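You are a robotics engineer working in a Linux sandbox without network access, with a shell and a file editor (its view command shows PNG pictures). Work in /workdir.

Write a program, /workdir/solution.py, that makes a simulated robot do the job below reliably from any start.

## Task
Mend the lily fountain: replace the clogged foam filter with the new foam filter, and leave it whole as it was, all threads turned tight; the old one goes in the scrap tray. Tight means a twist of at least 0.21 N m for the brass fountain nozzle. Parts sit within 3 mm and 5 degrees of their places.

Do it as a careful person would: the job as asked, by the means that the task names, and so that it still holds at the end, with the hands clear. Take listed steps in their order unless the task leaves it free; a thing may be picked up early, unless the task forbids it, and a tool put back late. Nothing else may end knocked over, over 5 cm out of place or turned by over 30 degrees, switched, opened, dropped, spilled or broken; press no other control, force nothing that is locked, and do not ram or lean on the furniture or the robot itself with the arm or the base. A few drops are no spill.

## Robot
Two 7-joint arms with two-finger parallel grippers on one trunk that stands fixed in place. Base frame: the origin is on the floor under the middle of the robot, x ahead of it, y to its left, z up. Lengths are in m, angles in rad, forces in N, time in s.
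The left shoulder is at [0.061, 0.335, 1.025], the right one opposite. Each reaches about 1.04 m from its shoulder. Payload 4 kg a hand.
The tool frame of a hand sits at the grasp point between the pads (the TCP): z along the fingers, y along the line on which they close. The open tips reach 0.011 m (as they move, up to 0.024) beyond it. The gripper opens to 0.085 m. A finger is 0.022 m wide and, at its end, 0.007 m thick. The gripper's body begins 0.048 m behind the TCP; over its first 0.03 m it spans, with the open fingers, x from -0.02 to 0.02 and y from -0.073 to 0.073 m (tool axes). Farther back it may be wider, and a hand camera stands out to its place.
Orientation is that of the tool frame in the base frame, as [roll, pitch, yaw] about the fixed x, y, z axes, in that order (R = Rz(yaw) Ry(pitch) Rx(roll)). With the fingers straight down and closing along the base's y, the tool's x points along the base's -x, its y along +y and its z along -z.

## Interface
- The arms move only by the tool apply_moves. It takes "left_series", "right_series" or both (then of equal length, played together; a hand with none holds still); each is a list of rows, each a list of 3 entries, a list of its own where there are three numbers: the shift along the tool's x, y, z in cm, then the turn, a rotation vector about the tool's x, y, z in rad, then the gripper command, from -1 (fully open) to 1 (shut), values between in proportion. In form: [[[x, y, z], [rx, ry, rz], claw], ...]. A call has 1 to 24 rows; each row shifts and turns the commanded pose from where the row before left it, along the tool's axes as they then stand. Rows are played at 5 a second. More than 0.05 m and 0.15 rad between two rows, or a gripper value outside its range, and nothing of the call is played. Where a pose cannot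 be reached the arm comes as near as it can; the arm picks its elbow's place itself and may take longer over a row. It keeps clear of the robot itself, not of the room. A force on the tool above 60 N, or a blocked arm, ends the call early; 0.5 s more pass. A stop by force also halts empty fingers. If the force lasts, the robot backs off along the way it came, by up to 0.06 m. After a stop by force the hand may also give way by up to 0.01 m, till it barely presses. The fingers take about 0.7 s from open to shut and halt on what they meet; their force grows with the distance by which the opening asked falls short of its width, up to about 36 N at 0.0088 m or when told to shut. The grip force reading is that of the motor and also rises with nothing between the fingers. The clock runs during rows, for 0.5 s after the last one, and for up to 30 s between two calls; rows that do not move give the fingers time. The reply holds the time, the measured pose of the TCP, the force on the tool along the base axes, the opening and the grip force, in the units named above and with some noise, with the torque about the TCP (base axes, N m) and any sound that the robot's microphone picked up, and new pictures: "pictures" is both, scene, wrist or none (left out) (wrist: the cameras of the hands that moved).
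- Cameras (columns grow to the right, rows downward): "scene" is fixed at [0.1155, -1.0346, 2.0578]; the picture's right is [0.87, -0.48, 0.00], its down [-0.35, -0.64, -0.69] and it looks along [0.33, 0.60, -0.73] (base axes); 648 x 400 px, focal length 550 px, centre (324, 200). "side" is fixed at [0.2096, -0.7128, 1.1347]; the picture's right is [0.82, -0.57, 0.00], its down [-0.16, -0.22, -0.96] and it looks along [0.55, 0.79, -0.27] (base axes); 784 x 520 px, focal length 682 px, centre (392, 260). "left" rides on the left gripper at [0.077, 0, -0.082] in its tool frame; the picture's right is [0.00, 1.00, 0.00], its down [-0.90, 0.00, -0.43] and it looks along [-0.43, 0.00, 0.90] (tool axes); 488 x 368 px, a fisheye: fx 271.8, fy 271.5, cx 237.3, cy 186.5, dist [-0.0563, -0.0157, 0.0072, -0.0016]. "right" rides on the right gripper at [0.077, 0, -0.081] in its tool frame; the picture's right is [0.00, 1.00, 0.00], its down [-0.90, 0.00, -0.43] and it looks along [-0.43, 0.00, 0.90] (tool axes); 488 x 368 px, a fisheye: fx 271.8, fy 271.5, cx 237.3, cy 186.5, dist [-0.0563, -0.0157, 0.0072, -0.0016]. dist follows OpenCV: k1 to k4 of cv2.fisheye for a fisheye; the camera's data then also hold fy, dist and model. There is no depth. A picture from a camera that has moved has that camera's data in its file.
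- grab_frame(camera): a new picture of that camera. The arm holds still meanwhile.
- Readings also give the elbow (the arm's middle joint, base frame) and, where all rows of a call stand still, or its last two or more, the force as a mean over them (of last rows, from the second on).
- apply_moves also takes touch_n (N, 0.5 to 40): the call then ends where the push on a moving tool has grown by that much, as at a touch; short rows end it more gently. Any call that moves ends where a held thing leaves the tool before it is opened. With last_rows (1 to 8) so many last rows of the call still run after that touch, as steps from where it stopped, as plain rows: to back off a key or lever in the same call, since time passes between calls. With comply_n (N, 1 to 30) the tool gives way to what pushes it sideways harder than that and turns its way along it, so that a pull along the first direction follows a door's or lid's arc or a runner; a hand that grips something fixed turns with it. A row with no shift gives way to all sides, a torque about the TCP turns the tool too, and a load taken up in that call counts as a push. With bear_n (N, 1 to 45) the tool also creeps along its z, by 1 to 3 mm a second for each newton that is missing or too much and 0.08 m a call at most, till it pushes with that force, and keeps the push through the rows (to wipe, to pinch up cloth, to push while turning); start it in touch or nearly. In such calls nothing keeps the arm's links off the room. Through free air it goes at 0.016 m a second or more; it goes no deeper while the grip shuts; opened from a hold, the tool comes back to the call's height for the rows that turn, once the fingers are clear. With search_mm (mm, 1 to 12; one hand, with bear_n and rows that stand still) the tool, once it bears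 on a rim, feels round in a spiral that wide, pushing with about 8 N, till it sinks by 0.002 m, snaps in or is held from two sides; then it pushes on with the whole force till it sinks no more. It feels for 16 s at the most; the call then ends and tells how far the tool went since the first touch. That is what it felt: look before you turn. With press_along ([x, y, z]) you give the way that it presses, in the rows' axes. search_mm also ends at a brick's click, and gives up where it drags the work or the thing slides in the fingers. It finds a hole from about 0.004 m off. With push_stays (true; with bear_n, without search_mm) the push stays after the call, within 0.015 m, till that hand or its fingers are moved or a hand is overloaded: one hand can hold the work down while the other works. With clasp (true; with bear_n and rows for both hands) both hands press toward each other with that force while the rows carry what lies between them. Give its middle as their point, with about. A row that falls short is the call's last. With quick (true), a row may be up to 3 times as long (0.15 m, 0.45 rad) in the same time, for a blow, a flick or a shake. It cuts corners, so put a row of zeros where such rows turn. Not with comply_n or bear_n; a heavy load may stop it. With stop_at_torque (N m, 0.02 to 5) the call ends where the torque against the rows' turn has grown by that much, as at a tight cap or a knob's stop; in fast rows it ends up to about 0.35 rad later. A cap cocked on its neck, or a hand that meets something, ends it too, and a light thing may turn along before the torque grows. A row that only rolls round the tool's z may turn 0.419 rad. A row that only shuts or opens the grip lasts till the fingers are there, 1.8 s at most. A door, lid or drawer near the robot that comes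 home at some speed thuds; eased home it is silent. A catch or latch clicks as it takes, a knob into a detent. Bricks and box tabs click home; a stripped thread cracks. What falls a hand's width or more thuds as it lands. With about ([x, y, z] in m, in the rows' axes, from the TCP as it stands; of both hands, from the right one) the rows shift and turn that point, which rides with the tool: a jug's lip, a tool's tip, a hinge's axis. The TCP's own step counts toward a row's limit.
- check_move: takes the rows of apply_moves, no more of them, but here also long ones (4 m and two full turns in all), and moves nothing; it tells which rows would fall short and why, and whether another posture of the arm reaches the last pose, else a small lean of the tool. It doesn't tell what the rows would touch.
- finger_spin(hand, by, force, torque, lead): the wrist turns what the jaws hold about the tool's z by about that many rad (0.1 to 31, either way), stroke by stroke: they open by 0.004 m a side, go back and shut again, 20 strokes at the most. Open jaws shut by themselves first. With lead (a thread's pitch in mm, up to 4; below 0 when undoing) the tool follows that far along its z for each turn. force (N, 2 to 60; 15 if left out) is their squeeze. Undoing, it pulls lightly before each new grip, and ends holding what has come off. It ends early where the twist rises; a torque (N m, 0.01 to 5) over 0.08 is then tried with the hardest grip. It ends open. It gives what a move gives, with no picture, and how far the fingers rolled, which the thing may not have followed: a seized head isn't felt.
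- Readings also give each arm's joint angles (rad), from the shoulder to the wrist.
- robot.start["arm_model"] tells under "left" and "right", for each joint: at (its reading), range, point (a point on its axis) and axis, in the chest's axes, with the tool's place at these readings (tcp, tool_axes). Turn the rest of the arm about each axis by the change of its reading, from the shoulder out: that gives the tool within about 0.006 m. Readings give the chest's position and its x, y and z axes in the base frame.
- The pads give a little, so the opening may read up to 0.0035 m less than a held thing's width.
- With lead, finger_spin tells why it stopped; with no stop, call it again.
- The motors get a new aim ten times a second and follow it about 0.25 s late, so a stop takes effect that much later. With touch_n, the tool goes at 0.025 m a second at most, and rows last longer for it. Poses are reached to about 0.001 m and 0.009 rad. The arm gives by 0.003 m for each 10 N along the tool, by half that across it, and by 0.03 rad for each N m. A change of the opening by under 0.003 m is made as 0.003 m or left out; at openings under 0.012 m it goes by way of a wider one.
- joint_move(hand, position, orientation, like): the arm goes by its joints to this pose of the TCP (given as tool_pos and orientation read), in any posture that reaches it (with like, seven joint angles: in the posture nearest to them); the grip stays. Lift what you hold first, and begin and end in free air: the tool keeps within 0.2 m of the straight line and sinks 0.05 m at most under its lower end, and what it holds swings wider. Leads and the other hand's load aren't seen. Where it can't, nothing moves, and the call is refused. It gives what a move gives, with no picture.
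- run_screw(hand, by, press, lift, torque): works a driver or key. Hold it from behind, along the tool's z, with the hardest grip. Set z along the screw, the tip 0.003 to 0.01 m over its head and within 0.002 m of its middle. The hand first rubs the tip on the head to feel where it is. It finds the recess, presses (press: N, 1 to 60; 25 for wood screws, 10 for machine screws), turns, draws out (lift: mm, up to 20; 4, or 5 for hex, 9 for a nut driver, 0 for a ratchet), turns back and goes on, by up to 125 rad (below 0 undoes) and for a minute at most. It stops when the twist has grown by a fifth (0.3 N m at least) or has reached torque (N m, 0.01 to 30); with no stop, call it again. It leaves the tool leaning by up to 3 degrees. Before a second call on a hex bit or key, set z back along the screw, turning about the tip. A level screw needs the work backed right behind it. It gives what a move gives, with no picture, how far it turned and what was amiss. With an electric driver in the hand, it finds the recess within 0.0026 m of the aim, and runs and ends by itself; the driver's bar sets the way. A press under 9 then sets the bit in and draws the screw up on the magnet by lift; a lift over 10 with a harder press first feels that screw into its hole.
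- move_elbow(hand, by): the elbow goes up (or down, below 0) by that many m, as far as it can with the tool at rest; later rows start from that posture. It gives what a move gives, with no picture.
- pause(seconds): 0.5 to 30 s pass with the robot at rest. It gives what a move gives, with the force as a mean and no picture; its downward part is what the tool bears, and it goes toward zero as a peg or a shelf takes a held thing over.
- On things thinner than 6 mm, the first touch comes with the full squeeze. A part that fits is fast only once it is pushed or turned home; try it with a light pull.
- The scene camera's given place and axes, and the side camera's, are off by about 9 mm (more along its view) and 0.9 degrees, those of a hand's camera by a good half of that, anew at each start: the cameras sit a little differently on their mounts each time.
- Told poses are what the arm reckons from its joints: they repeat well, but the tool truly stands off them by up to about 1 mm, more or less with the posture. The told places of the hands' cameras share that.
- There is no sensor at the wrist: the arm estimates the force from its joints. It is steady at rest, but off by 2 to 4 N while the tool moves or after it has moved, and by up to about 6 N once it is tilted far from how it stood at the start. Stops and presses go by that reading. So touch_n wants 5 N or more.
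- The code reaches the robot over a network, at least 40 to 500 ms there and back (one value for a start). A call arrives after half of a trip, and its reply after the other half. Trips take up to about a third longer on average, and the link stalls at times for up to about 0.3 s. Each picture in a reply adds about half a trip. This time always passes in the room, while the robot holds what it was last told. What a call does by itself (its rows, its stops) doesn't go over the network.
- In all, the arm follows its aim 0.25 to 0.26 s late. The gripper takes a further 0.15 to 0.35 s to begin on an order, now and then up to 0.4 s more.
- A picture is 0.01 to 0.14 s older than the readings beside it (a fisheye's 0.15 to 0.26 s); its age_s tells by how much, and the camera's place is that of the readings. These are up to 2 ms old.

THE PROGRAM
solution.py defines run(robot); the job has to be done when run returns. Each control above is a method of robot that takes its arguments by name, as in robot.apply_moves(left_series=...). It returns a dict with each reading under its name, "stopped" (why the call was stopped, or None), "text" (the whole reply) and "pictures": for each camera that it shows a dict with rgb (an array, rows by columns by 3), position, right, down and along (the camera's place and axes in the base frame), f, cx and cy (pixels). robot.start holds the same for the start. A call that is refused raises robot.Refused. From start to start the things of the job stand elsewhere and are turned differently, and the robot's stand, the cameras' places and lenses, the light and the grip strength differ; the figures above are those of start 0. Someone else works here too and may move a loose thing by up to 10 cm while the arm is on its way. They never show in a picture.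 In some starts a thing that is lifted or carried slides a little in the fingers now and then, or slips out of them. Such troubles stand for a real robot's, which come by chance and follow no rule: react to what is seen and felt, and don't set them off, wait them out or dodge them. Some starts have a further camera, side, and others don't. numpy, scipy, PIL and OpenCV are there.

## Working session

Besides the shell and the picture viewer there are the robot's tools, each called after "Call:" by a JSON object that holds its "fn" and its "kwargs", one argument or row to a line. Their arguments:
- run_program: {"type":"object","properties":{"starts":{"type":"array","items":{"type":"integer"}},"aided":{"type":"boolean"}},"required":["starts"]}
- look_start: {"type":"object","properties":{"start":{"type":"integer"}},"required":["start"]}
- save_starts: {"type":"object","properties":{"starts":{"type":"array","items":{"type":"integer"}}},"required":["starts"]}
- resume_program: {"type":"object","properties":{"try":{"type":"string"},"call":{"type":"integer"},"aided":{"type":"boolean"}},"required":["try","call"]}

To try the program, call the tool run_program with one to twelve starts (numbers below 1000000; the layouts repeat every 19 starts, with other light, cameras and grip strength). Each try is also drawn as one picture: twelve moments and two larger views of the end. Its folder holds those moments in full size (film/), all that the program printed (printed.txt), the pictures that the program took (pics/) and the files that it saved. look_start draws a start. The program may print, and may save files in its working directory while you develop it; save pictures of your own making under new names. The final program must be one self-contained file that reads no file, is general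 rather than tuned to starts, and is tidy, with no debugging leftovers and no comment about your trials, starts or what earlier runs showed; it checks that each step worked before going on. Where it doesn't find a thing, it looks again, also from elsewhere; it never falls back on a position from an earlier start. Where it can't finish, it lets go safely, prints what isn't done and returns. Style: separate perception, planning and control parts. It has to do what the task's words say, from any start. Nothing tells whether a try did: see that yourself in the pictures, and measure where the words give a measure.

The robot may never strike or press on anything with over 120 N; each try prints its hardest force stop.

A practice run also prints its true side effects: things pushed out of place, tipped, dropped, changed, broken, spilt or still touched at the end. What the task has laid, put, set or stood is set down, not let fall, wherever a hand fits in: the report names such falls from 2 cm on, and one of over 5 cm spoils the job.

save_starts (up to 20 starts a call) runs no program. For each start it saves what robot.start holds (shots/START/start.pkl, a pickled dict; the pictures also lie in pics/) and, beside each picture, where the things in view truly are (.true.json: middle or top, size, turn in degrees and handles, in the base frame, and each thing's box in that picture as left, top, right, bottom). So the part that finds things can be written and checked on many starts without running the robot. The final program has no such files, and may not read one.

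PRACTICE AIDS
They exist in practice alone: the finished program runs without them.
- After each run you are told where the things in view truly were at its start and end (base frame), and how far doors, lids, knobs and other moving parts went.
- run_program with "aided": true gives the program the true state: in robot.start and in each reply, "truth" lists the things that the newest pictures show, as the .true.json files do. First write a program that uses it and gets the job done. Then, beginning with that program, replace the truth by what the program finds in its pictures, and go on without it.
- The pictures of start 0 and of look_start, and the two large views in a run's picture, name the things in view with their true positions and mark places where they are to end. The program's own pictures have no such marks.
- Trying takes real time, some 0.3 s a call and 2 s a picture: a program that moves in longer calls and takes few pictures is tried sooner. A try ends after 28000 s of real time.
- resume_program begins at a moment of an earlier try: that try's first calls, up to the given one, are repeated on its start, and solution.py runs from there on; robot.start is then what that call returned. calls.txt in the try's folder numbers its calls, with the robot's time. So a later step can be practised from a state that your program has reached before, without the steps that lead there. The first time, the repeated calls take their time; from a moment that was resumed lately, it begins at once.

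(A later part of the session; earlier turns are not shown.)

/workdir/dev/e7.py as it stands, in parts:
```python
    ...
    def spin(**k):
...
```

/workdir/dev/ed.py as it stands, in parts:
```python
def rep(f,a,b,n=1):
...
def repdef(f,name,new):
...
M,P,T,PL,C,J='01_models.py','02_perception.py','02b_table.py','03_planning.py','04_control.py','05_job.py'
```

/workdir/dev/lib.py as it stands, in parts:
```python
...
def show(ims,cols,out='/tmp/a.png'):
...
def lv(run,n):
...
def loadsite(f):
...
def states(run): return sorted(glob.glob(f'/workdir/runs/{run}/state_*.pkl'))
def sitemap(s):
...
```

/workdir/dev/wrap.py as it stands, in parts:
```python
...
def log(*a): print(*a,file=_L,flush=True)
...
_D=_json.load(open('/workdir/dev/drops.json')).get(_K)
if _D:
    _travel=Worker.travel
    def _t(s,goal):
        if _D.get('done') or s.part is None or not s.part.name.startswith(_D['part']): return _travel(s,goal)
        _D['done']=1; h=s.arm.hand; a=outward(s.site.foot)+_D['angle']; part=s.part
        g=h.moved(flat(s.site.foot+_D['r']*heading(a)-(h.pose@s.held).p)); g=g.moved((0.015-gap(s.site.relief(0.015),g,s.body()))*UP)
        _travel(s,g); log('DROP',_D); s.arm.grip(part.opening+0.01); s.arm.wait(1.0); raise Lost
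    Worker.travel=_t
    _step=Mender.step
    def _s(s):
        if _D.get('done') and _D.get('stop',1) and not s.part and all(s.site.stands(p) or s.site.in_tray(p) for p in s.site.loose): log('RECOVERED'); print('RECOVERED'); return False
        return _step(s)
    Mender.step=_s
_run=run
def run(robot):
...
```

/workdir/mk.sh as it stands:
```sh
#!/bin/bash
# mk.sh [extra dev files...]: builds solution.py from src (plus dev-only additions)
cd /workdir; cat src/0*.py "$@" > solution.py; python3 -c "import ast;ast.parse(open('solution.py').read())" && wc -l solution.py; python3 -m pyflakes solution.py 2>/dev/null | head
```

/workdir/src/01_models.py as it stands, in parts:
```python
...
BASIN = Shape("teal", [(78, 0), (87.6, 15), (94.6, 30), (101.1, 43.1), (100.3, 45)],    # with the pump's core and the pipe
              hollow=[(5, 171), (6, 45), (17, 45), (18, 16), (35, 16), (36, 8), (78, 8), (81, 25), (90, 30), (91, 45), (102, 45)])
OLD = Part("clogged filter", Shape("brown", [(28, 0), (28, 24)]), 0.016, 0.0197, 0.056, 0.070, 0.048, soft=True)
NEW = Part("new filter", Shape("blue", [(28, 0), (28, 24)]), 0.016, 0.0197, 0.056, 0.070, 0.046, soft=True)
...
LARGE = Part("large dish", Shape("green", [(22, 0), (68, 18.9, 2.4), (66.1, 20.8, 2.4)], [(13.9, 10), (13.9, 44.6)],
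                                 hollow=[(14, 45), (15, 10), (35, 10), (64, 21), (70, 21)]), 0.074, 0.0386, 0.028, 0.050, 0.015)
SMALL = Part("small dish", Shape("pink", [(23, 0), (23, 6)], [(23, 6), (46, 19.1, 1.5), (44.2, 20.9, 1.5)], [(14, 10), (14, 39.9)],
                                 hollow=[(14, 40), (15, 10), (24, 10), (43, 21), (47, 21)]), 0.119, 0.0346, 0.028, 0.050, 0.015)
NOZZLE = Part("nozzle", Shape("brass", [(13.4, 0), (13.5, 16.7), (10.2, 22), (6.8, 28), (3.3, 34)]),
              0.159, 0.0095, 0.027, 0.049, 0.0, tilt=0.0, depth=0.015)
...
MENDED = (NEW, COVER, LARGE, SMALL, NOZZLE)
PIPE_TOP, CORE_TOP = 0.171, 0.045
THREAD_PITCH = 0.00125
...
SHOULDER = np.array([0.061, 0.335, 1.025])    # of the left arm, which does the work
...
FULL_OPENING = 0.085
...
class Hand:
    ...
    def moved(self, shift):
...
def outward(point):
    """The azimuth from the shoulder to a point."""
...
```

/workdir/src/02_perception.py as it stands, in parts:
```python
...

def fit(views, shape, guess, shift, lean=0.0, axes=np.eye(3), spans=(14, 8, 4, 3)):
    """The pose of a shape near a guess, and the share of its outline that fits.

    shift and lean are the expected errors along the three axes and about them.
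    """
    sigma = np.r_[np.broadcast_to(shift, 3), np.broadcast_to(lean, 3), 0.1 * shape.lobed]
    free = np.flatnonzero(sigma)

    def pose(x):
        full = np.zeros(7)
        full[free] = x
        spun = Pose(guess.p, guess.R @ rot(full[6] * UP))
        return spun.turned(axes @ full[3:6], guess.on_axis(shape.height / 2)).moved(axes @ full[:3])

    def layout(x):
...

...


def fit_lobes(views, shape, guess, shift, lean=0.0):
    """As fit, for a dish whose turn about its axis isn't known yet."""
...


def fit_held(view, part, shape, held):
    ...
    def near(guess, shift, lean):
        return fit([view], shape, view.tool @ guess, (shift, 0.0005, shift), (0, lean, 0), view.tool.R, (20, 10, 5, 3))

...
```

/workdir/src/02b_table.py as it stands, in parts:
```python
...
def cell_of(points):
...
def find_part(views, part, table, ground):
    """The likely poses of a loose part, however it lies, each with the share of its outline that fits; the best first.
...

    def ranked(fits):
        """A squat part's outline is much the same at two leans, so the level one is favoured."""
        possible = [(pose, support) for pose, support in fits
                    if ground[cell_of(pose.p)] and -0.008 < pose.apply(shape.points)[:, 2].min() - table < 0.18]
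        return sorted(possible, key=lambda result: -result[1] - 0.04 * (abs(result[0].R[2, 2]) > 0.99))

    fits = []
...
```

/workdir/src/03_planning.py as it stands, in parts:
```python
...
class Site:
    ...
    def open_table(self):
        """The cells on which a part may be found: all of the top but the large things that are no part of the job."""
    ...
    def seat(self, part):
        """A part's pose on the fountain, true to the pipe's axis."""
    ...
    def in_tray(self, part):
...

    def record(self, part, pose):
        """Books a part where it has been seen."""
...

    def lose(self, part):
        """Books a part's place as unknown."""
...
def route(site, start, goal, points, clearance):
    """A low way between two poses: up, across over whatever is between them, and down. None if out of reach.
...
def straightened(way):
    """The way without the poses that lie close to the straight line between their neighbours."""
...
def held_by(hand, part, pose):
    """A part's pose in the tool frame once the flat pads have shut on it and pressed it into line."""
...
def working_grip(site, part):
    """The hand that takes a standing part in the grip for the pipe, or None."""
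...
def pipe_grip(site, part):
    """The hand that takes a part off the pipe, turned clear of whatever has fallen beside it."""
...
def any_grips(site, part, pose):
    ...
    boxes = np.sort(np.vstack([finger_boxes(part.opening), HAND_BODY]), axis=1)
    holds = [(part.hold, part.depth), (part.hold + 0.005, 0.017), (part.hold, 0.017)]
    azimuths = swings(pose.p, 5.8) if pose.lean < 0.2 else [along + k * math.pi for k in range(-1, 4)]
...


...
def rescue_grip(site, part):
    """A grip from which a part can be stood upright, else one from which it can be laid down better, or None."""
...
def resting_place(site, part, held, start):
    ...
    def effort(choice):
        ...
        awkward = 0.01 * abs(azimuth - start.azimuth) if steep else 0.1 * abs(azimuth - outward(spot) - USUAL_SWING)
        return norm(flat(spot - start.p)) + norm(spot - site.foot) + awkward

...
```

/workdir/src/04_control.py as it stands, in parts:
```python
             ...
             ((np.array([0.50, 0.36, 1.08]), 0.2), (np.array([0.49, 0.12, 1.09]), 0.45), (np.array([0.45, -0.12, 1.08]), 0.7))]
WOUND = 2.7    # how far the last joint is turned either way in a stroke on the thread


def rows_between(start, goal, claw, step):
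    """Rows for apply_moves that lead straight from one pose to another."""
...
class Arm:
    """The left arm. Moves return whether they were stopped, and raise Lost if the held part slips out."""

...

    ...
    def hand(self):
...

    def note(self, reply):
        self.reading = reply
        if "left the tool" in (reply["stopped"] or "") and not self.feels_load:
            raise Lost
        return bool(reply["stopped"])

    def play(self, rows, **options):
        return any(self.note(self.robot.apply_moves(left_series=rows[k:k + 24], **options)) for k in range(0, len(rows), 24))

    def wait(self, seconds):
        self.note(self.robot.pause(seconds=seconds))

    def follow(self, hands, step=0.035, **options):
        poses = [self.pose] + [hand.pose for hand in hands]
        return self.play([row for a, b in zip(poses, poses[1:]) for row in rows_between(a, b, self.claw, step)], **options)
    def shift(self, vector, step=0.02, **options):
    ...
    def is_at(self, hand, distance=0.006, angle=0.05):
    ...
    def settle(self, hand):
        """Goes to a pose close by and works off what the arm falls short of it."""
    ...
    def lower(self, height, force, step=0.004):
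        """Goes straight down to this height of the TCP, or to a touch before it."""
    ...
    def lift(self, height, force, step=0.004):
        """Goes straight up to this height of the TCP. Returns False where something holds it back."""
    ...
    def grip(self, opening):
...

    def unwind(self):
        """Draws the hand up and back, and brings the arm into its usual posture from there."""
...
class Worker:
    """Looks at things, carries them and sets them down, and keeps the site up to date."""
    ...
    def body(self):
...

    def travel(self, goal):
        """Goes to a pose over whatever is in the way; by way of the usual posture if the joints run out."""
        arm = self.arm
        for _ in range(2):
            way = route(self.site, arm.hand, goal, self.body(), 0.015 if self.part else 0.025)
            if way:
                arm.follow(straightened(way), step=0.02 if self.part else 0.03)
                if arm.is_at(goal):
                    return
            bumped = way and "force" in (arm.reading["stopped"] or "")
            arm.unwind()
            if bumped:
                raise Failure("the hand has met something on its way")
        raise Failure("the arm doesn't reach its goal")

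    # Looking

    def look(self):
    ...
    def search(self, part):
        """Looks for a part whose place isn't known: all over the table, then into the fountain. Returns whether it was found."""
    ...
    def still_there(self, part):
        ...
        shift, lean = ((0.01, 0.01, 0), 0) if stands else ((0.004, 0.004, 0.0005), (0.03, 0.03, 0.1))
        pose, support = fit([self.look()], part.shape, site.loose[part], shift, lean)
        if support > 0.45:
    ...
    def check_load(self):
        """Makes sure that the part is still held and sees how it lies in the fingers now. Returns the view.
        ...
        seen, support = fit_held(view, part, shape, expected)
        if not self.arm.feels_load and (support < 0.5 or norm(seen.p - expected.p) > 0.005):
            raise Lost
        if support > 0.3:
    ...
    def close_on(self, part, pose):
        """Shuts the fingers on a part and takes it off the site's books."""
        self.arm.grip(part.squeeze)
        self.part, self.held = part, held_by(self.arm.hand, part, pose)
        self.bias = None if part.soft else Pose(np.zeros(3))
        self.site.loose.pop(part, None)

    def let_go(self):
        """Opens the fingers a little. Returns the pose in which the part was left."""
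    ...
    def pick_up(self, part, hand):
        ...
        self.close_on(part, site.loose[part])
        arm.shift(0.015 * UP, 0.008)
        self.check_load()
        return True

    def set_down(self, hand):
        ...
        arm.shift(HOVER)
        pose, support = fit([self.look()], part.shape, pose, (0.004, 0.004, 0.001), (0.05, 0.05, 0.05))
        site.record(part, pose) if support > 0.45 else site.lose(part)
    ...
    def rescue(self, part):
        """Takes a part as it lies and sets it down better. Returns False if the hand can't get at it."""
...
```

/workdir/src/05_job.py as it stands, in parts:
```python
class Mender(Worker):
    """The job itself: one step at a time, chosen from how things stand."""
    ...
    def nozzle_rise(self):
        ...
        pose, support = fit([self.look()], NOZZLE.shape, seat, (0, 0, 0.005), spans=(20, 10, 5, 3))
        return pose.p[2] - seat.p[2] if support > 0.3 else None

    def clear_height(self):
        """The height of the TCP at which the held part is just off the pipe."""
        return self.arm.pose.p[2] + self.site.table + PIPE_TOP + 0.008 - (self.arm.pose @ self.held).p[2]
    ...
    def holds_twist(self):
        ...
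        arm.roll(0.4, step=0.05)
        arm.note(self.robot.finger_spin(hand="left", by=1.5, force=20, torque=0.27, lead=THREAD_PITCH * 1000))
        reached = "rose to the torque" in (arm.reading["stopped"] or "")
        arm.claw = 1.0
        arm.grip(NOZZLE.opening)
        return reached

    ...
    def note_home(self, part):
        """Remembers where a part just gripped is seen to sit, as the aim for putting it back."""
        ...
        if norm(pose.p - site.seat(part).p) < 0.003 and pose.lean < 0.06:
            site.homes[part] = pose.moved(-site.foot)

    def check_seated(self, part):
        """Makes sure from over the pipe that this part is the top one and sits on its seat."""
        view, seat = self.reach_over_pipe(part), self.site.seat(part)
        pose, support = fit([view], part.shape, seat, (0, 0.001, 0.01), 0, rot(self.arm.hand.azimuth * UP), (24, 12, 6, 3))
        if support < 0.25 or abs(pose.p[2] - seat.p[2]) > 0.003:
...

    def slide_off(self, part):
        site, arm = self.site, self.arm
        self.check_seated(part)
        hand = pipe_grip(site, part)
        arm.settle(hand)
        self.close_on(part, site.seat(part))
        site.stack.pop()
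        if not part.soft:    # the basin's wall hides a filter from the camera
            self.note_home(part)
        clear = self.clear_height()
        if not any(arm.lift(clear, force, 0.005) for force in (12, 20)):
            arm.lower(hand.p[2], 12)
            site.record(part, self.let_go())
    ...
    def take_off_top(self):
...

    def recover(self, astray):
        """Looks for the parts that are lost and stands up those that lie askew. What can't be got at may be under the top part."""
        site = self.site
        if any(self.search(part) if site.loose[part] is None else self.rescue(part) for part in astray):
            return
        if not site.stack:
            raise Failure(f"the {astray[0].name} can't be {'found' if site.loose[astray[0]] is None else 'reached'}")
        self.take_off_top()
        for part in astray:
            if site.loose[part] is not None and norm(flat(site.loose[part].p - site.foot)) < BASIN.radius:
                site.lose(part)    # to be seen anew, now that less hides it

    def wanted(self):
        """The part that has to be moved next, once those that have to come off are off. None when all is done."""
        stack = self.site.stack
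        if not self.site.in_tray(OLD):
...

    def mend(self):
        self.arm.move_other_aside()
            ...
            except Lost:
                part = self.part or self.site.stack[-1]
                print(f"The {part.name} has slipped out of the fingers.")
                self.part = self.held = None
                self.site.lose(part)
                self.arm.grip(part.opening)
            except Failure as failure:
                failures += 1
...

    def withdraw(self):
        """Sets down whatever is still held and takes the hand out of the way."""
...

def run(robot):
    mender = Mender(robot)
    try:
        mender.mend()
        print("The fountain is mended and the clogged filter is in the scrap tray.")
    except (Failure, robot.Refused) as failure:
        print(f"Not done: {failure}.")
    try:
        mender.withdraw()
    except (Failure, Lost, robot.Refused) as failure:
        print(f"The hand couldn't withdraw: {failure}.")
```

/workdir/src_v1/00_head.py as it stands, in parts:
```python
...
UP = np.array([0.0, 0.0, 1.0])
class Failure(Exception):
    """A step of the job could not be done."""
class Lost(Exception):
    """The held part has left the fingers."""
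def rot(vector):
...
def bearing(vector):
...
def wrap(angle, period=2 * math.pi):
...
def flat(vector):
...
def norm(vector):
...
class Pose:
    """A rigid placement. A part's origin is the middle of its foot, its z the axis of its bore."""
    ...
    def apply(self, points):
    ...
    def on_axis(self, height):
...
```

```bash
cd /workdir; cat > /tmp/e4.py <<'E'
exec(open('dev/ed.py').read())
# perception
rep(P,'''def fit(views, shape, guess, shift, lean=0.0, axes=np.eye(3), spans=(14, 8, 4, 3)):
    """The pose of a shape near a guess, and the share of its outline that fits.

    shift and lean are the expected errors along the three axes and about them.
    """
    sigma = np.r_[np.broadcast_to(shift, 3), np.broadcast_to(lean, 3), 0.1 * shape.lobed]''','''def fit(views, shape, guess, shift, lean=0.0, axes=np.eye(3), spans=(14, 8, 4, 3), spin=0.1):
    """The pose of a shape near a guess, and the share of its outline that fits.

    shift and lean are the expected errors along the three axes and about them, spin that about its own axis.
    """
    sigma = np.r_[np.broadcast_to(shift, 3), np.broadcast_to(lean, 3), spin * shape.lobed]''')
repdef(P,'fit_lobes','''
def fit_lobes(views, shape, guess, *limits, trust=0.0):
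    """As fit, for a dish that may be turned anyhow about its axis. Another turn than the guessed one has to fit better by trust."""
    fits = [fit(views, shape, Pose(guess.p, guess.R @ rot(k * math.pi / 16 * UP)), *limits) for k in range(4 if shape.lobed else 1)]
    best = max(fits, key=lambda result: result[1])
    return best if best[1] > fits[0][1] + trust else fits[0]
''')
rep(P,'view.tool.R, (20, 10, 5, 3))','view.tool.R, (20, 10, 5, 3), spin=0.0)')
rep(T,'''    def ranked(fits):
        """A squat part's outline is much the same at two leans, so the level one is favoured."""
        possible = [(pose, support) for pose, support in fits
                    if ground[cell_of(pose.p)] and -0.008 < pose.apply(shape.points)[:, 2].min() - table < 0.18]
        return sorted(possible, key=lambda result: -result[1] - 0.04 * (abs(result[0].R[2, 2]) > 0.99))
''','''    def lowest(pose):
        return pose.apply(shape.points)[:, 2].min() - table

    def merit(result):
        """A squat part's outline is much the same at two leans and either way up, so the usual stance is favoured."""
        pose, support = result
        return support + 0.04 * (abs(pose.R[2, 2]) > 0.99) + 0.06 * (pose.R[2, 2] > 0) + 20 * min(lowest(pose) + 0.003, 0)

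    def ranked(fits):
        return sorted(((pose, support) for pose, support in fits if ground[cell_of(pose.p)] and -0.008 < lowest(pose) < 0.18),
                      key=merit, reverse=True)
''')
# planning
rep(PL,'holds = [(part.hold, part.depth), (part.hold + 0.005, 0.017), (part.hold, 0.017)]','holds = [(part.hold + higher, part.depth + farther) for higher, farther in ((0, 0), (0, 0.003), (0.003, 0.003))]')
rep(PL,'''        return norm(flat(spot - start.p)) + norm(spot - site.foot) + awkward''','''        remote = 3 * max(norm(flat(spot - SHOULDER)) - 0.76, 0)
        return norm(flat(spot - start.p)) + norm(spot - site.foot) + awkward + remote''')
rep(PL,'''    def record(self, part, pose):''','''    def from_pipe(self, part, pose):
        """How far a part's middle is from the pipe's axis."""
        return norm(flat(pose.on_axis(part.shape.height / 2) - self.foot))

    def record(self, part, pose):''')
# control
repdef(C,'travel','''
    def travel(self, goal):
        """Goes to a pose over whatever is in the way; by way of the usual posture if the joints run out."""
        arm = self.arm
        for _ in range(3):
            way = route(self.site, arm.hand, goal, self.body(), 0.015 if self.part else 0.025)
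            stopped = way and arm.follow(straightened(way), step=0.02 if self.part else 0.03) and arm.reading["stopped"] or ""
            if way and arm.is_at(goal):
                return
            if self.part and SLIPPED in stopped:
                self.check_load()
                continue
            arm.unwind()
            if "force" in stopped:
                raise Failure("the hand has met something on its way")
        raise Failure("the arm doesn't reach its goal")
''')
rep(C,'''if "left the tool" in (reply["stopped"] or "") and''','''if SLIPPED in (reply["stopped"] or "") and''')
rep(C,'''in a stroke on the thread
''','''in a stroke on the thread
SLIPPED, TWISTED = "left the tool", "rose to the torque"    # how the robot words these two stops
''')
rep(J,'"rose to the torque" in','TWISTED in')
rep(C,'''pose, support = fit([self.look()], part.shape, site.loose[part], shift, lean)''','''pose, support = fit_lobes([self.look()], part.shape, site.loose[part], shift, lean, trust=0.15)''')
rep(C,'''pose, support = fit([self.look()], part.shape, pose, (0.004, 0.004, 0.001), (0.05, 0.05, 0.05))''','''pose, support = fit_lobes([self.look()], part.shape, pose, (0.004, 0.004, 0.001), 0.05, trust=0.1)''')
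rep(C,'''        self.arm.grip(part.squeeze)
        self.part, self.held = part, held_by(self.arm.hand, part, pose)
        self.bias = None if part.soft else Pose(np.zeros(3))
        self.site.loose.pop(part, None)
''','''        self.part, self.bias = part, None if part.soft else Pose(np.zeros(3))
        self.site.loose.pop(part, None)
        self.arm.grip(part.squeeze)
        self.held = held_by(self.arm.hand, part, pose)

    def clear_height(self):
        """The height of the TCP at which the held part is just off the pipe."""
        lowest = (self.arm.pose @ self.held).apply(self.part.shape.points)[:, 2].min()
        return self.arm.pose.p[2] + self.site.table + PIPE_TOP + 0.008 - lowest

    def lift_off_pipe(self):
        arm, part = self.arm, self.part
        low, clear = arm.pose.p[2], self.clear_height()
        if not any(arm.lift(clear, force, 0.005) for force in (12, 20)):
            arm.lower(low, 12)
            self.site.record(part, self.let_go())
            raise Failure(f"the {part.name} sticks on the pipe")
''')
rep(C,'''        arm.shift(0.015 * UP, 0.008)
        self.check_load()
''','''        if site.from_pipe(part, planned) < 0.015:
            self.lift_off_pipe()
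        else:
            arm.shift(0.015 * UP, 0.008)
        self.check_load()
''')
repdef(J,'clear_height','')
rep(J,'''        return pose.p[2] - seat.p[2] if support > 0.3 else None


''','''        return pose.p[2] - seat.p[2] if support > 0.3 else None

''')
repdef(J,'slide_off','''
    def slide_off(self, part):
        site = self.site
        self.check_seated(part)
        self.arm.settle(pipe_grip(site, part))
        site.stack.pop()
        self.close_on(part, site.seat(part))
        if not part.soft:    # the basin's wall hides a filter from the camera
            self.note_home(part)
        self.lift_off_pipe()
        self.check_load()
''')
rep(J,'''pose, support = fit([view], part.shape, seat, (0, 0.001, 0.01), 0, rot(self.arm.hand.azimuth * UP), (24, 12, 6, 3))''','''pose, support = fit_lobes([view], part.shape, seat, (0, 0.001, 0.01), 0, rot(self.arm.hand.azimuth * UP), (24, 12, 6, 3))''')
rep(J,'site.homes[part] = pose.moved(-site.foot)','site.homes[part] = Pose(pose.p - site.foot, site.homes[part].R)')
repdef(J,'recover','''
    def recover(self, astray):
        """Looks for the parts that are lost and stands up those that lie askew. What can't be got at may be under the top part."""
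        site = self.site
        if any(self.search(part) if site.loose[part] is None else self.rescue(part) for part in astray):
            return
        trouble = f"the {astray[0].name} can't be {'found' if site.loose[astray[0]] is None else 'reached'}"
        under = any(site.loose[part] is None or site.from_pipe(part, site.loose[part]) < BASIN.radius for part in astray)
        if under and site.stack:
            self.take_off_top()
        for part in astray:
            site.lose(part)    # to be seen anew
        if not self.part:
            raise Failure(trouble)
''')
rep(J,'''                part = self.part or self.site.stack[-1]
                print(f"The {part.name} has slipped out of the fingers.")
                self.part = self.held = None
                self.site.lose(part)
                self.arm.grip(part.opening)
''','''                self.book_loss()
''')
rep(J,'''    def mend(self):''','''    def book_loss(self):
        part, self.part, self.held = self.part, None, None
        if part:
            print(f"The {part.name} has slipped out of the fingers.")
            self.site.lose(part)
        self.arm.grip((part or NOZZLE).opening)

    def mend(self):''')
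rep(J,'''    def withdraw(self):''','''    def undone(self):
        """What is left of the job, in words."""
        if not self.site:
            return ["the filter isn't changed"]
        left = [] if self.site.in_tray(OLD) else ["the clogged filter isn't in the scrap tray"]
        left += [f"the {part.name} isn't on the fountain" for part in MENDED if part not in self.site.stack]
        return left if self.tight else [*left, "the nozzle isn't screwed tight"]

    def withdraw(self):''')
repdef(J,'run','''
def run(robot):
    mender = Mender(robot)
    for task, name in ((mender.mend, "The work"), (mender.withdraw, "Withdrawing the hand")):
        try:
            task()
        except (Failure, Lost, robot.Refused) as trouble:
            print(f"{name} had to stop: {trouble}.")
    left = mender.undone()
    print(f"Not done: {'; '.join(left)}." if left else "The fountain is mended and the clogged filter is in the scrap tray.")
''')
rep(C,'''not self.feels_load:
            raise Lost''','''not self.feels_load:
            raise Lost("the part has left the fingers")''')
rep(C,'''> 0.005):
            raise Lost''','''> 0.005):
            raise Lost("the part isn't in the fingers")''')
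E
python3 /tmp/e4.py; ./mk.sh; cat > /tmp/v.py <<'E'
exec(open('dev/lib.py').read())
s=loadsite([f for f in states('015_start111') if '309' in f][0])
for ns in ((64,65,66),(67,68)):
    vs=[lv('015_start111',n) for n in ns]; print([((p.p*1000).round(),round(p.lean,2),round(u,2)) for p,u in find_part(vs,LARGE,s.table,s.open_table())[:2]])
p=find_part(vs,LARGE,s.table,s.open_table())[0][0]; s.record(LARGE,p); print(working_grip(s,LARGE),rescue_grip(s,LARGE))
for run,tag,part in (('015_start106','181',OLD),('015_start97','217',NEW),('015_start111','221',NEW),('014_start5','298',NOZZLE)):
    s=loadsite([f for f in states(run) if tag in f][0]); p=s.loose[part]; s.stack=[]; h=rescue_grip(s,part); print(run,h and ('sw %.2f tilt %.2f'%(h.azimuth-outward(s.foot),h.tilt),held_by(h,part,p).on_axis(part.shape.height/2)*1000))
s=loadsite([f for f in states('015_start104') if '280' in f][0]); v=lv('015_start104',65); p,u=fit_lobes([v],SMALL.shape,s.seat(SMALL),(0,0.001,0.01),0,np.eye(3),(24,12,6,3)); print(u,(p.p-s.seat(SMALL).p)*1000,math.degrees(wrap(bearing(p.R[:,0])-bearing(s.seat(SMALL).R[:,0]),math.pi/4)))
vs=[lv('015_start104',n) for n in (66,67,68)];print([((p.p*1000).round(),round(p.lean,2),round(u,2)) for p,u in find_part(vs,SMALL,s.table,s.open_table())[:2]])
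show([sitemap(s)],1)
E
python3 /tmp/v.py
```

```text
1722 solution.py
[(array([ 702., -339.,  740.]), 0.03, np.float64(1.0)), (array([ 565., -105.,  941.]), 1.02, np.float64(0.24))]
[(array([ 702., -337.,  740.]), 0.0, np.float64(0.99))]
Hand(p=array([ 0.7, -0.3,  0.8]), azimuth=np.float64(-0.6092818205777577), tilt=0.75) Hand(p=array([ 0.7, -0.3,  0.8]), azimuth=np.float64(-0.6092818205777577), tilt=np.float64(0.7799999999999999))
015_start106 ('sw 2.08 tilt -0.78', array([-2.2, -0. , 14.7]))
015_start97 ('sw 0.45 tilt 0.65', array([ 3.6, -0. , 14.1]))
015_start111 ('sw 5.22 tilt 0.26', array([-1.1,  0. , 14.9]))
014_start5 ('sw 4.68 tilt 0.26', array([-0.,  0., 12.]))
0.8170731707317073 [ 0.  -0.3  0.5] 8.088400128302306
[(array([692., 102., 859.]), 0.03, np.float64(0.95)), (array([802.,  13., 783.]), 2.72, np.float64(0.33))]
```

```bash
cd /workdir; cat > /tmp/e5.py <<'E'
exec(open('dev/ed.py').read())
rep(C,'''Moves return whether they were stopped, and raise''','''Moves return why they were stopped, if they were, and raise''')
repdef(C,'note','''
    def note(self, reply):
        self.reading, stopped = reply, reply["stopped"] or ""
        if SLIPPED in stopped and not self.feels_load:
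            raise Lost("the part has left the fingers")
        return stopped
''')
repdef(C,'play','''
    def play(self, rows, **options):
        for first in range(0, len(rows), MOST_ROWS):
            stopped = self.note(self.robot.apply_moves(left_series=rows[first:first + MOST_ROWS], **options))
            if stopped:
                return stopped
        return ""
''')
rep(C,'''SLIPPED, TWISTED =''','''MOST_ROWS = 24
SLIPPED, TWISTED =''')
rep(C,'''stopped = way and arm.follow(straightened(way), step=0.02 if self.part else 0.03) and arm.reading["stopped"] or ""''','''stopped = arm.follow(straightened(way), step=0.02 if self.part else 0.03) if way else ""''')
rep(J,'''        arm.note(self.robot.finger_spin(hand="left", by=1.5, force=20, torque=0.27, lead=THREAD_PITCH * 1000))
        reached = TWISTED in (arm.reading["stopped"] or "")
        arm.claw = 1.0
        arm.grip(NOZZLE.opening)
        return reached''','''        stopped = arm.spin(by=1.5, force=20, torque=0.27, lead=THREAD_PITCH * 1000)
        arm.grip(NOZZLE.opening)
        return TWISTED in stopped''')
rep(C,'''    def unwind(self):''','''    def spin(self, **options):
        self.claw = None    # finger_spin works the fingers by itself
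        return self.note(self.robot.finger_spin(hand="left", **options))

    def unwind(self):''')
s=open('dev/wrap.py').read()
i=s.index("    _travel=Worker.travel"); j=s.index("    _step=Mender.step")
s=s[:i]+'''    _travel=Worker.travel
    def _t(s,goal):
        if _D.get('done') or s.part is None or not s.part.name.startswith(_D['part']): return _travel(s,goal)
        _D['n']=_D.get('n',1)-1
        if _D['n']>0: return _travel(s,goal)
        _D['done']=1; arm=s.arm; part=s.part
        poses=[arm.pose]+[h.pose for h in straightened(route(s.site,arm.hand,goal,s.body(),0.015))]
        rows=[r for a,b in zip(poses,poses[1:]) for r in rows_between(a,b,arm.claw,0.02)]
        k=_D['row']%len(rows); arm.claw=1-2*(part.opening+0.005)/FULL_OPENING
        rows=rows[:k]+[[r[0],r[1],arm.claw] for r in (rows[k:]+[[[0,0,0],[0,0,0],0]]*5)[:6]]
        log('DROP',_D,len(rows)); arm.play(rows); arm.wait(1.5); raise Lost
    Worker.travel=_t
'''+s[j:]
open('dev/wrap.py','w').write(s)
E
python3 /tmp/e5.py
cat > dev/drops.json <<'E'
{"0":{"part":"nozzle","row":2},"1":{"part":"nozzle","row":4},"3":{"part":"nozzle","row":6},
"4":{"part":"small","row":1},"5":{"part":"small","row":3},"8":{"part":"small","row":5},
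"10":{"part":"large","row":1},"11":{"part":"large","row":3},"12":{"part":"large","row":5},
"13":{"part":"pump","row":1},"14":{"part":"pump","row":3},"15":{"part":"nozzle","row":1}}
E
./mk.sh dev/wrap.py
```

```text
1827 solution.py
```

Call:
{"fn": "run_program", "kwargs": {
  "starts": [0,1,3,4,5,8,10,11,12,13,14,15],
  "aided": true
}}

```text
start 0: the program ran to its end; ended at 194 s after 107 calls; force stops 0; side effects: none; picture: runs/018_start0/film.png
truly, at the start (base frame, m): fountain basin middle [0.623, -0.029, 0.826], turned -83.0 degrees; new foam filter middle [0.694, 0.31, 0.752], turned -90.0 degrees; pump cover middle [0.623, -0.029, 0.785], turned -83.0 degrees; large lily dish middle [0.623, -0.029, 0.836], turned -83.0 degrees; small lily dish middle [0.623, -0.029, 0.879], turned -83.0 degrees; brass fountain nozzle middle [0.623, -0.029, 0.916], turned -83.0 degrees; scrap top [0.722, -0.259, 0.744], turned -58.0 degrees
truly, at the end (base frame, m): fountain basin middle [0.623, -0.029, 0.826], turned -83.0 degrees; new foam filter middle [0.694, 0.31, 0.752], turned -90.0 degrees; pump cover middle [0.623, -0.029, 0.785], turned -83.0 degrees; large lily dish middle [0.623, -0.029, 0.836], turned -83.0 degrees; small lily dish middle [0.623, -0.029, 0.879], turned -82.0 degrees; brass fountain nozzle middle [0.64, 0.14, 0.757], turned -92.0 degrees; scrap top [0.722, -0.259, 0.744], turned -58.0 degrees
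The nozzle has slipped out of the fingers.
RECOVERED
Not done: the clogged filter isn't in the scrap tray; the new filter isn't on the fountain; the nozzle isn't on the fountain; the nozzle isn't screwed tight.

start 1: the program ran to its end; ended at 412 s after 251 calls; force stops 0; side effects: none; picture: runs/018_start1/film.png
truly, at the start (base frame, m): fountain basin middle [0.634, 0.161, 0.826], turned -126.0 degrees; new foam filter middle [0.676, 0.371, 0.752], turned 122.0 degrees; pump cover middle [0.634, 0.161, 0.785], turned -126.0 degrees; large lily dish middle [0.634, 0.161, 0.836], turned -126.0 degrees; small lily dish middle [0.634, 0.161, 0.879], turned -126.0 degrees; brass fountain nozzle middle [0.634, 0.161, 0.916], turned -126.0 degrees; scrap top [0.611, -0.083, 0.744], turned -106.0 degrees; scrap tray middle [0.611, -0.083, 0.751], turned -106.0 degrees
truly, at the end (base frame, m): fountain basin middle [0.634, 0.161, 0.826], turned -126.0 degrees; new foam filter middle [0.676, 0.371, 0.752], turned 122.0 degrees; pump cover middle [0.634, 0.161, 0.785], turned -126.0 degrees; large lily dish middle [0.634, 0.161, 0.836], turned -126.0 degrees; small lily dish middle [0.634, 0.161, 0.879], turned -126.0 degrees; brass fountain nozzle middle [0.532, -0.1, 0.752], turned 11.0 degrees; scrap top [0.612, -0.083, 0.744], turned -106.0 degrees; scrap tray middle [0.612, -0.083, 0.751], turned -106.0 degrees
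The nozzle has slipped out of the fingers.
Trying again: the nozzle can't be reached.
Trying again: the nozzle can't be reached.
Trying again: the nozzle can't be reached.
Trying again: the nozzle can't be reached.
Trying again: the nozzle can't be reached.
The work had to stop: the nozzle can't be reached.
Not done: the clogged filter isn't in the scrap tray; the new filter isn't on the fountain; the nozzle isn't on the fountain; the nozzle isn't screwed tight.

start 3: the program ran to its end; ended at 234 s after 135 calls; force stops 0; side effects: none; picture: runs/018_start3/film.png
truly, at the start (base frame, m): fountain basin middle [0.712, 0.135, 0.826], turned -60.0 degrees; new foam filter middle [0.707, 0.409, 0.752], turned -63.0 degrees; pump cover middle [0.712, 0.135, 0.785], turned -60.0 degrees; large lily dish middle [0.712, 0.135, 0.836], turned -60.0 degrees; small lily dish middle [0.712, 0.135, 0.879], turned -60.0 degrees; brass fountain nozzle middle [0.712, 0.135, 0.916], turned -60.0 degrees; scrap top [0.794, -0.12, 0.744], turned -127.0 degrees
truly, at the end (base frame, m): fountain basin middle [0.712, 0.135, 0.826], turned -60.0 degrees; new foam filter middle [0.707, 0.409, 0.752], turned -63.0 degrees; pump cover middle [0.712, 0.135, 0.785], turned -60.0 degrees; large lily dish middle [0.712, 0.135, 0.836], turned -60.0 degrees; small lily dish middle [0.712, 0.136, 0.879], turned -60.0 degrees; brass fountain nozzle middle [0.583, 0.262, 0.757], turned 64.0 degrees; scrap top [0.794, -0.12, 0.744], turned -127.0 degrees
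The nozzle has slipped out of the fingers.
RECOVERED
Not done: the clogged filter isn't in the scrap tray; the new filter isn't on the fountain; the nozzle isn't on the fountain; the nozzle isn't screwed tight.

start 4: the program ran to its end; ended at 245 s after 142 calls; force stops 0; side effects: none; picture: runs/018_start4/film.png
truly, at the start (base frame, m): fountain basin middle [0.579, 0.007, 0.826], turned -86.0 degrees; new foam filter middle [0.464, 0.182, 0.752], turned -88.0 degrees; pump cover middle [0.579, 0.007, 0.785], turned -86.0 degrees; large lily dish middle [0.579, 0.007, 0.836], turned -86.0 degrees; small lily dish middle [0.579, 0.007, 0.879], turned -86.0 degrees; brass fountain nozzle middle [0.579, 0.007, 0.916], turned -86.0 degrees; scrap top [0.576, -0.212, 0.744], turned -92.0 degrees; scrap tray middle [0.576, -0.212, 0.751], turned -92.0 degrees
truly, at the end (base frame, m): fountain basin middle [0.579, 0.007, 0.826], turned -86.0 degrees; new foam filter middle [0.464, 0.182, 0.752], turned -88.0 degrees; pump cover middle [0.579, 0.007, 0.785], turned -86.0 degrees; large lily dish middle [0.579, 0.006, 0.836], turned -86.0 degrees; small lily dish middle [0.6, 0.18, 0.76], turned 86.0 degrees; brass fountain nozzle middle [0.699, 0.097, 0.757], turned 119.0 degrees
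The small dish has slipped out of the fingers.
RECOVERED
Not done: the clogged filter isn't in the scrap tray; the new filter isn't on the fountain; the small dish isn't on the fountain; the nozzle isn't on the fountain; the nozzle isn't screwed tight.

start 5: the program ran to its end; ended at 217 s after 113 calls; force stops 0; side effects: none; picture: runs/018_start5/film.png
truly, at the start (base frame, m): fountain basin middle [0.562, 0.024, 0.826], turned -127.0 degrees; new foam filter middle [0.563, 0.263, 0.752], turned -62.0 degrees; pump cover middle [0.562, 0.024, 0.785], turned -127.0 degrees; large lily dish middle [0.562, 0.024, 0.836], turned -127.0 degrees; small lily dish middle [0.562, 0.024, 0.879], turned -127.0 degrees; brass fountain nozzle middle [0.562, 0.024, 0.916], turned -127.0 degrees; scrap top [0.661, -0.262, 0.744], turned -81.0 degrees
truly, at the end (base frame, m): fountain basin middle [0.562, 0.025, 0.826], turned -127.0 degrees; new foam filter middle [0.563, 0.263, 0.752], turned -62.0 degrees; pump cover middle [0.562, 0.025, 0.785], turned -127.0 degrees; large lily dish middle [0.561, 0.025, 0.836], turned -127.0 degrees; small lily dish middle [0.697, -0.094, 0.76], turned -119.0 degrees; brass fountain nozzle middle [0.64, 0.158, 0.757], turned 71.0 degrees; scrap top [0.661, -0.262, 0.744], turned -81.0 degrees
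The small dish has slipped out of the fingers.
RECOVERED
Not done: the clogged filter isn't in the scrap tray; the new filter isn't on the fountain; the small dish isn't on the fountain; the nozzle isn't on the fountain; the nozzle isn't screwed tight.

start 8: the program ran to its end; ended at 204 s after 119 calls; force stops 0; side effects: none; picture: runs/018_start8/film.png
truly, at the start (base frame, m): fountain basin middle [0.535, 0.113, 0.826], turned -80.0 degrees; new foam filter middle [0.592, 0.412, 0.752], turned -14.0 degrees; pump cover middle [0.535, 0.113, 0.785], turned -80.0 degrees; large lily dish middle [0.535, 0.113, 0.836], turned -80.0 degrees; small lily dish middle [0.535, 0.113, 0.879], turned -80.0 degrees; brass fountain nozzle middle [0.535, 0.113, 0.916], turned -80.0 degrees; scrap top [0.502, -0.114, 0.744], turned -80.0 degrees; scrap tray middle [0.502, -0.114, 0.751], turned -80.0 degrees
truly, at the end (base frame, m): fountain basin middle [0.535, 0.113, 0.826], turned -80.0 degrees; new foam filter middle [0.592, 0.412, 0.752], turned -14.0 degrees; pump cover middle [0.535, 0.113, 0.785], turned -80.0 degrees; large lily dish middle [0.535, 0.114, 0.836], turned -80.0 degrees; small lily dish middle [0.642, -0.023, 0.76], turned 168.0 degrees; brass fountain nozzle middle [0.58, 0.259, 0.757], turned 16.0 degrees; scrap top [0.502, -0.114, 0.744], turned -80.0 degrees; scrap tray middle [0.502, -0.114, 0.751], turned -80.0 degrees
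The small dish has slipped out of the fingers.
RECOVERED
Not done: the clogged filter isn't in the scrap tray; the new filter isn't on the fountain; the small dish isn't on the fountain; the nozzle isn't on the fountain; the nozzle isn't screwed tight.

start 10: the program ran to its end; ended at 586 s after 314 calls; force stops 0; side effects: none; picture: runs/018_start10/film.png
truly, at the start (base frame, m): fountain basin middle [0.655, 0.171, 0.826], turned -102.0 degrees; new foam filter middle [0.664, 0.346, 0.752], turned 112.0 degrees; pump cover middle [0.655, 0.171, 0.785], turned -102.0 degrees; large lily dish middle [0.655, 0.171, 0.836], turned -102.0 degrees; small lily dish middle [0.655, 0.171, 0.879], turned -102.0 degrees; brass fountain nozzle middle [0.655, 0.171, 0.916], turned -102.0 degrees; scrap top [0.545, -0.106, 0.744], turned -103.0 degrees; scrap tray middle [0.545, -0.106, 0.751], turned -103.0 degrees
truly, at the end (base frame, m): fountain basin middle [0.655, 0.171, 0.826], turned -101.0 degrees; new foam filter middle [0.664, 0.346, 0.752], turned 112.0 degrees; pump cover middle [0.558, 0.039, 0.769], turned -116.0 degrees; large lily dish middle [0.603, 0.224, 0.8], turned -170.0 degrees; small lily dish middle [0.699, -0.001, 0.76], turned -112.0 degrees; brass fountain nozzle middle [0.519, 0.258, 0.757], turned 137.0 degrees; clogged foam filter middle [0.656, 0.17, 0.768], turned -101.0 degrees; scrap top [0.545, -0.106, 0.744], turned -103.0 degrees; scrap tray middle [0.545, -0.106, 0.751], turned -103.0 degrees
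The large dish has slipped out of the fingers.
Trying again: the fingers don't get round the large dish.
Trying again: the fingers don't get round the large dish.
Trying again: something is in the way of the hand.
Trying again: something is in the way of the hand.
Trying again: something is in the way of the hand.
The work had to stop: something is in the way of the hand.
Not done: the clogged filter isn't in the scrap tray; the new filter isn't on the fountain; the pump cover isn't on the fountain; the large dish isn't on the fountain; the small dish isn't on the fountain; the nozzle isn't on the fountain; the nozzle isn't screwed tight.

start 11: the program ran to its end; ended at 278 s after 158 calls; force stops 0; side effects: none; picture: runs/018_start11/film.png
truly, at the start (base frame, m): fountain basin middle [0.582, 0.135, 0.826], turned -37.0 degrees; new foam filter middle [0.618, 0.365, 0.752], turned 109.0 degrees; pump cover middle [0.582, 0.135, 0.785], turned -37.0 degrees; large lily dish middle [0.582, 0.135, 0.836], turned -37.0 degrees; small lily dish middle [0.582, 0.135, 0.879], turned -37.0 degrees; brass fountain nozzle middle [0.582, 0.135, 0.916], turned -37.0 degrees; scrap top [0.652, -0.115, 0.744], turned -104.0 degrees; scrap tray middle [0.652, -0.115, 0.751], turned -104.0 degrees
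truly, at the end (base frame, m): fountain basin middle [0.582, 0.135, 0.826], turned -37.0 degrees; new foam filter middle [0.618, 0.365, 0.752], turned 109.0 degrees; pump cover middle [0.582, 0.135, 0.785], turned -37.0 degrees; large lily dish middle [0.761, 0.32, 0.762], turned -63.0 degrees; small lily dish middle [0.72, 0.02, 0.76], turned -27.0 degrees; brass fountain nozzle middle [0.72, 0.2, 0.757], turned 85.0 degrees; scrap top [0.652, -0.115, 0.744], turned -104.0 degrees
The large dish has slipped out of the fingers.
RECOVERED
Not done: the clogged filter isn't in the scrap tray; the new filter isn't on the fountain; the large dish isn't on the fountain; the small dish isn't on the fountain; the nozzle isn't on the fountain; the nozzle isn't screwed tight.

start 12: the program ran to its end; ended at 326 s after 169 calls; force stops 0; side effects: none; picture: runs/018_start12/film.png
truly, at the start (base frame, m): fountain basin middle [0.58, 0.153, 0.826], turned -104.0 degrees; new foam filter middle [0.473, 0.38, 0.752], turned 167.0 degrees; pump cover middle [0.58, 0.153, 0.785], turned -104.0 degrees; large lily dish middle [0.58, 0.153, 0.836], turned -104.0 degrees; small lily dish middle [0.58, 0.153, 0.879], turned -104.0 degrees; brass fountain nozzle middle [0.58, 0.153, 0.916], turned -104.0 degrees; scrap top [0.561, -0.118, 0.744], turned -94.0 degrees; scrap tray middle [0.561, -0.118, 0.751], turned -94.0 degrees
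truly, at the end (base frame, m): fountain basin middle [0.58, 0.153, 0.826], turned -104.0 degrees; new foam filter middle [0.473, 0.38, 0.752], turned 167.0 degrees; pump cover middle [0.58, 0.152, 0.785], turned -103.0 degrees; large lily dish middle [0.599, 0.419, 0.762], turned -87.0 degrees; small lily dish middle [0.679, 0.001, 0.76], turned -113.0 degrees; brass fountain nozzle middle [0.64, 0.302, 0.757], turned 54.0 degrees; scrap top [0.561, -0.118, 0.744], turned -94.0 degrees; scrap tray middle [0.561, -0.118, 0.751], turned -94.0 degrees
The large dish has slipped out of the fingers.
RECOVERED
Not done: the clogged filter isn't in the scrap tray; the new filter isn't on the fountain; the large dish isn't on the fountain; the small dish isn't on the fountain; the nozzle isn't on the fountain; the nozzle isn't screwed tight.

start 13: the program ran to its end; ended at 735 s after 453 calls; force stops 0; side effects: none; picture: runs/018_start13/film.png
truly, at the start (base frame, m): fountain basin middle [0.599, 0.169, 0.826], turned -83.0 degrees; new foam filter middle [0.557, 0.448, 0.752], turned -46.0 degrees; pump cover middle [0.599, 0.169, 0.785], turned -83.0 degrees; large lily dish middle [0.599, 0.169, 0.836], turned -83.0 degrees; small lily dish middle [0.599, 0.169, 0.879], turned -83.0 degrees; brass fountain nozzle middle [0.599, 0.169, 0.916], turned -83.0 degrees; scrap top [0.61, -0.077, 0.744], turned -74.0 degrees; scrap tray middle [0.61, -0.077, 0.751], turned -74.0 degrees
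truly, at the end (base frame, m): fountain basin middle [0.599, 0.169, 0.826], turned -83.0 degrees; new foam filter middle [0.557, 0.448, 0.752], turned -46.0 degrees; pump cover middle [0.627, 0.217, 0.794], turned 29.0 degrees; large lily dish middle [0.701, 0.399, 0.762], turned -74.0 degrees; small lily dish middle [0.72, -0.001, 0.76], turned -93.0 degrees; brass fountain nozzle middle [0.62, 0.319, 0.757], turned 80.0 degrees; clogged foam filter middle [0.61, -0.076, 0.756], turned -102.0 degrees; scrap top [0.61, -0.077, 0.744], turned -74.0 degrees; scrap tray middle [0.61, -0.077, 0.751], turned -74.0 degrees
The pump cover has slipped out of the fingers.
Trying again: the pump cover can't be reached.
Trying again: the pump cover can't be reached.
Trying again: the pump cover can't be reached.
Trying again: the pump cover can't be reached.
Trying again: the fingers don't get round the pump cover.
The work had to stop: the pump cover can't be found.
Not done: the new filter isn't on the fountain; the pump cover isn't on the fountain; the large dish isn't on the fountain; the small dish isn't on the fountain; the nozzle isn't on the fountain; the nozzle isn't screwed tight.

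start 14: the program ran to its end; ended at 897 s after 512 calls; force stops 0; side effects: none; picture: runs/018_start14/film.png
truly, at the start (base frame, m): fountain basin middle [0.58, 0.045, 0.826], turned -109.0 degrees; new foam filter middle [0.654, 0.25, 0.752], turned -17.0 degrees; pump cover middle [0.58, 0.045, 0.785], turned -109.0 degrees; large lily dish middle [0.58, 0.045, 0.836], turned -109.0 degrees; small lily dish middle [0.58, 0.045, 0.879], turned -109.0 degrees; brass fountain nozzle middle [0.58, 0.045, 0.916], turned -109.0 degrees; scrap top [0.581, -0.184, 0.744], turned -88.0 degrees; scrap tray middle [0.581, -0.184, 0.751], turned -88.0 degrees
truly, at the end (base frame, m): fountain basin middle [0.58, 0.044, 0.826], turned -109.0 degrees; new foam filter middle [0.654, 0.25, 0.752], turned -17.0 degrees; pump cover middle [0.621, 0.049, 0.795], turned 73.0 degrees; large lily dish middle [0.58, 0.4, 0.762], turned -73.0 degrees; small lily dish middle [0.699, -0.1, 0.76], turned -100.0 degrees; brass fountain nozzle middle [0.501, 0.28, 0.757], turned 102.0 degrees; clogged foam filter middle [0.578, -0.183, 0.756], turned -125.0 degrees; scrap top [0.581, -0.184, 0.744], turned -88.0 degrees
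The pump cover has slipped out of the fingers.
Trying again: the pump cover can't be found.
Trying again: the pump cover can't be found.
Trying again: the pump cover can't be found.
Trying again: the pump cover can't be found.
Trying again: the pump cover can't be found.
The work had to stop: the pump cover can't be found.
Not done: the new filter isn't on the fountain; the pump cover isn't on the fountain; the large dish isn't on the fountain; the small dish isn't on the fountain; the nozzle isn't on the fountain; the nozzle isn't screwed tight.

start 15: the program ran to its end; ended at 312 s after 186 calls; force stops 0; side effects: none; picture: runs/018_start15/film.png
truly, at the start (base frame, m): fountain basin middle [0.571, 0.135, 0.826], turned -116.0 degrees; new foam filter middle [0.659, 0.346, 0.752], turned -113.0 degrees; pump cover middle [0.571, 0.135, 0.785], turned -116.0 degrees; large lily dish middle [0.571, 0.135, 0.836], turned -116.0 degrees; small lily dish middle [0.571, 0.135, 0.879], turned -116.0 degrees; brass fountain nozzle middle [0.571, 0.135, 0.916], turned -116.0 degrees; scrap top [0.491, -0.091, 0.744], turned -93.0 degrees; scrap tray middle [0.491, -0.091, 0.751], turned -93.0 degrees
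truly, at the end (base frame, m): fountain basin middle [0.571, 0.135, 0.826], turned -116.0 degrees; new foam filter middle [0.659, 0.346, 0.752], turned -113.0 degrees; pump cover middle [0.571, 0.135, 0.785], turned -116.0 degrees; large lily dish middle [0.571, 0.135, 0.836], turned -116.0 degrees; small lily dish middle [0.57, 0.135, 0.879], turned -111.0 degrees; brass fountain nozzle middle [0.605, -0.056, 0.757], turned 159.0 degrees; scrap top [0.491, -0.091, 0.744], turned -93.0 degrees; scrap tray middle [0.491, -0.091, 0.751], turned -93.0 degrees
The nozzle has slipped out of the fingers.
RECOVERED
Not done: the clogged filter isn't in the scrap tray; the new filter isn't on the fountain; the nozzle isn't on the fountain; the nozzle isn't screwed tight.
```

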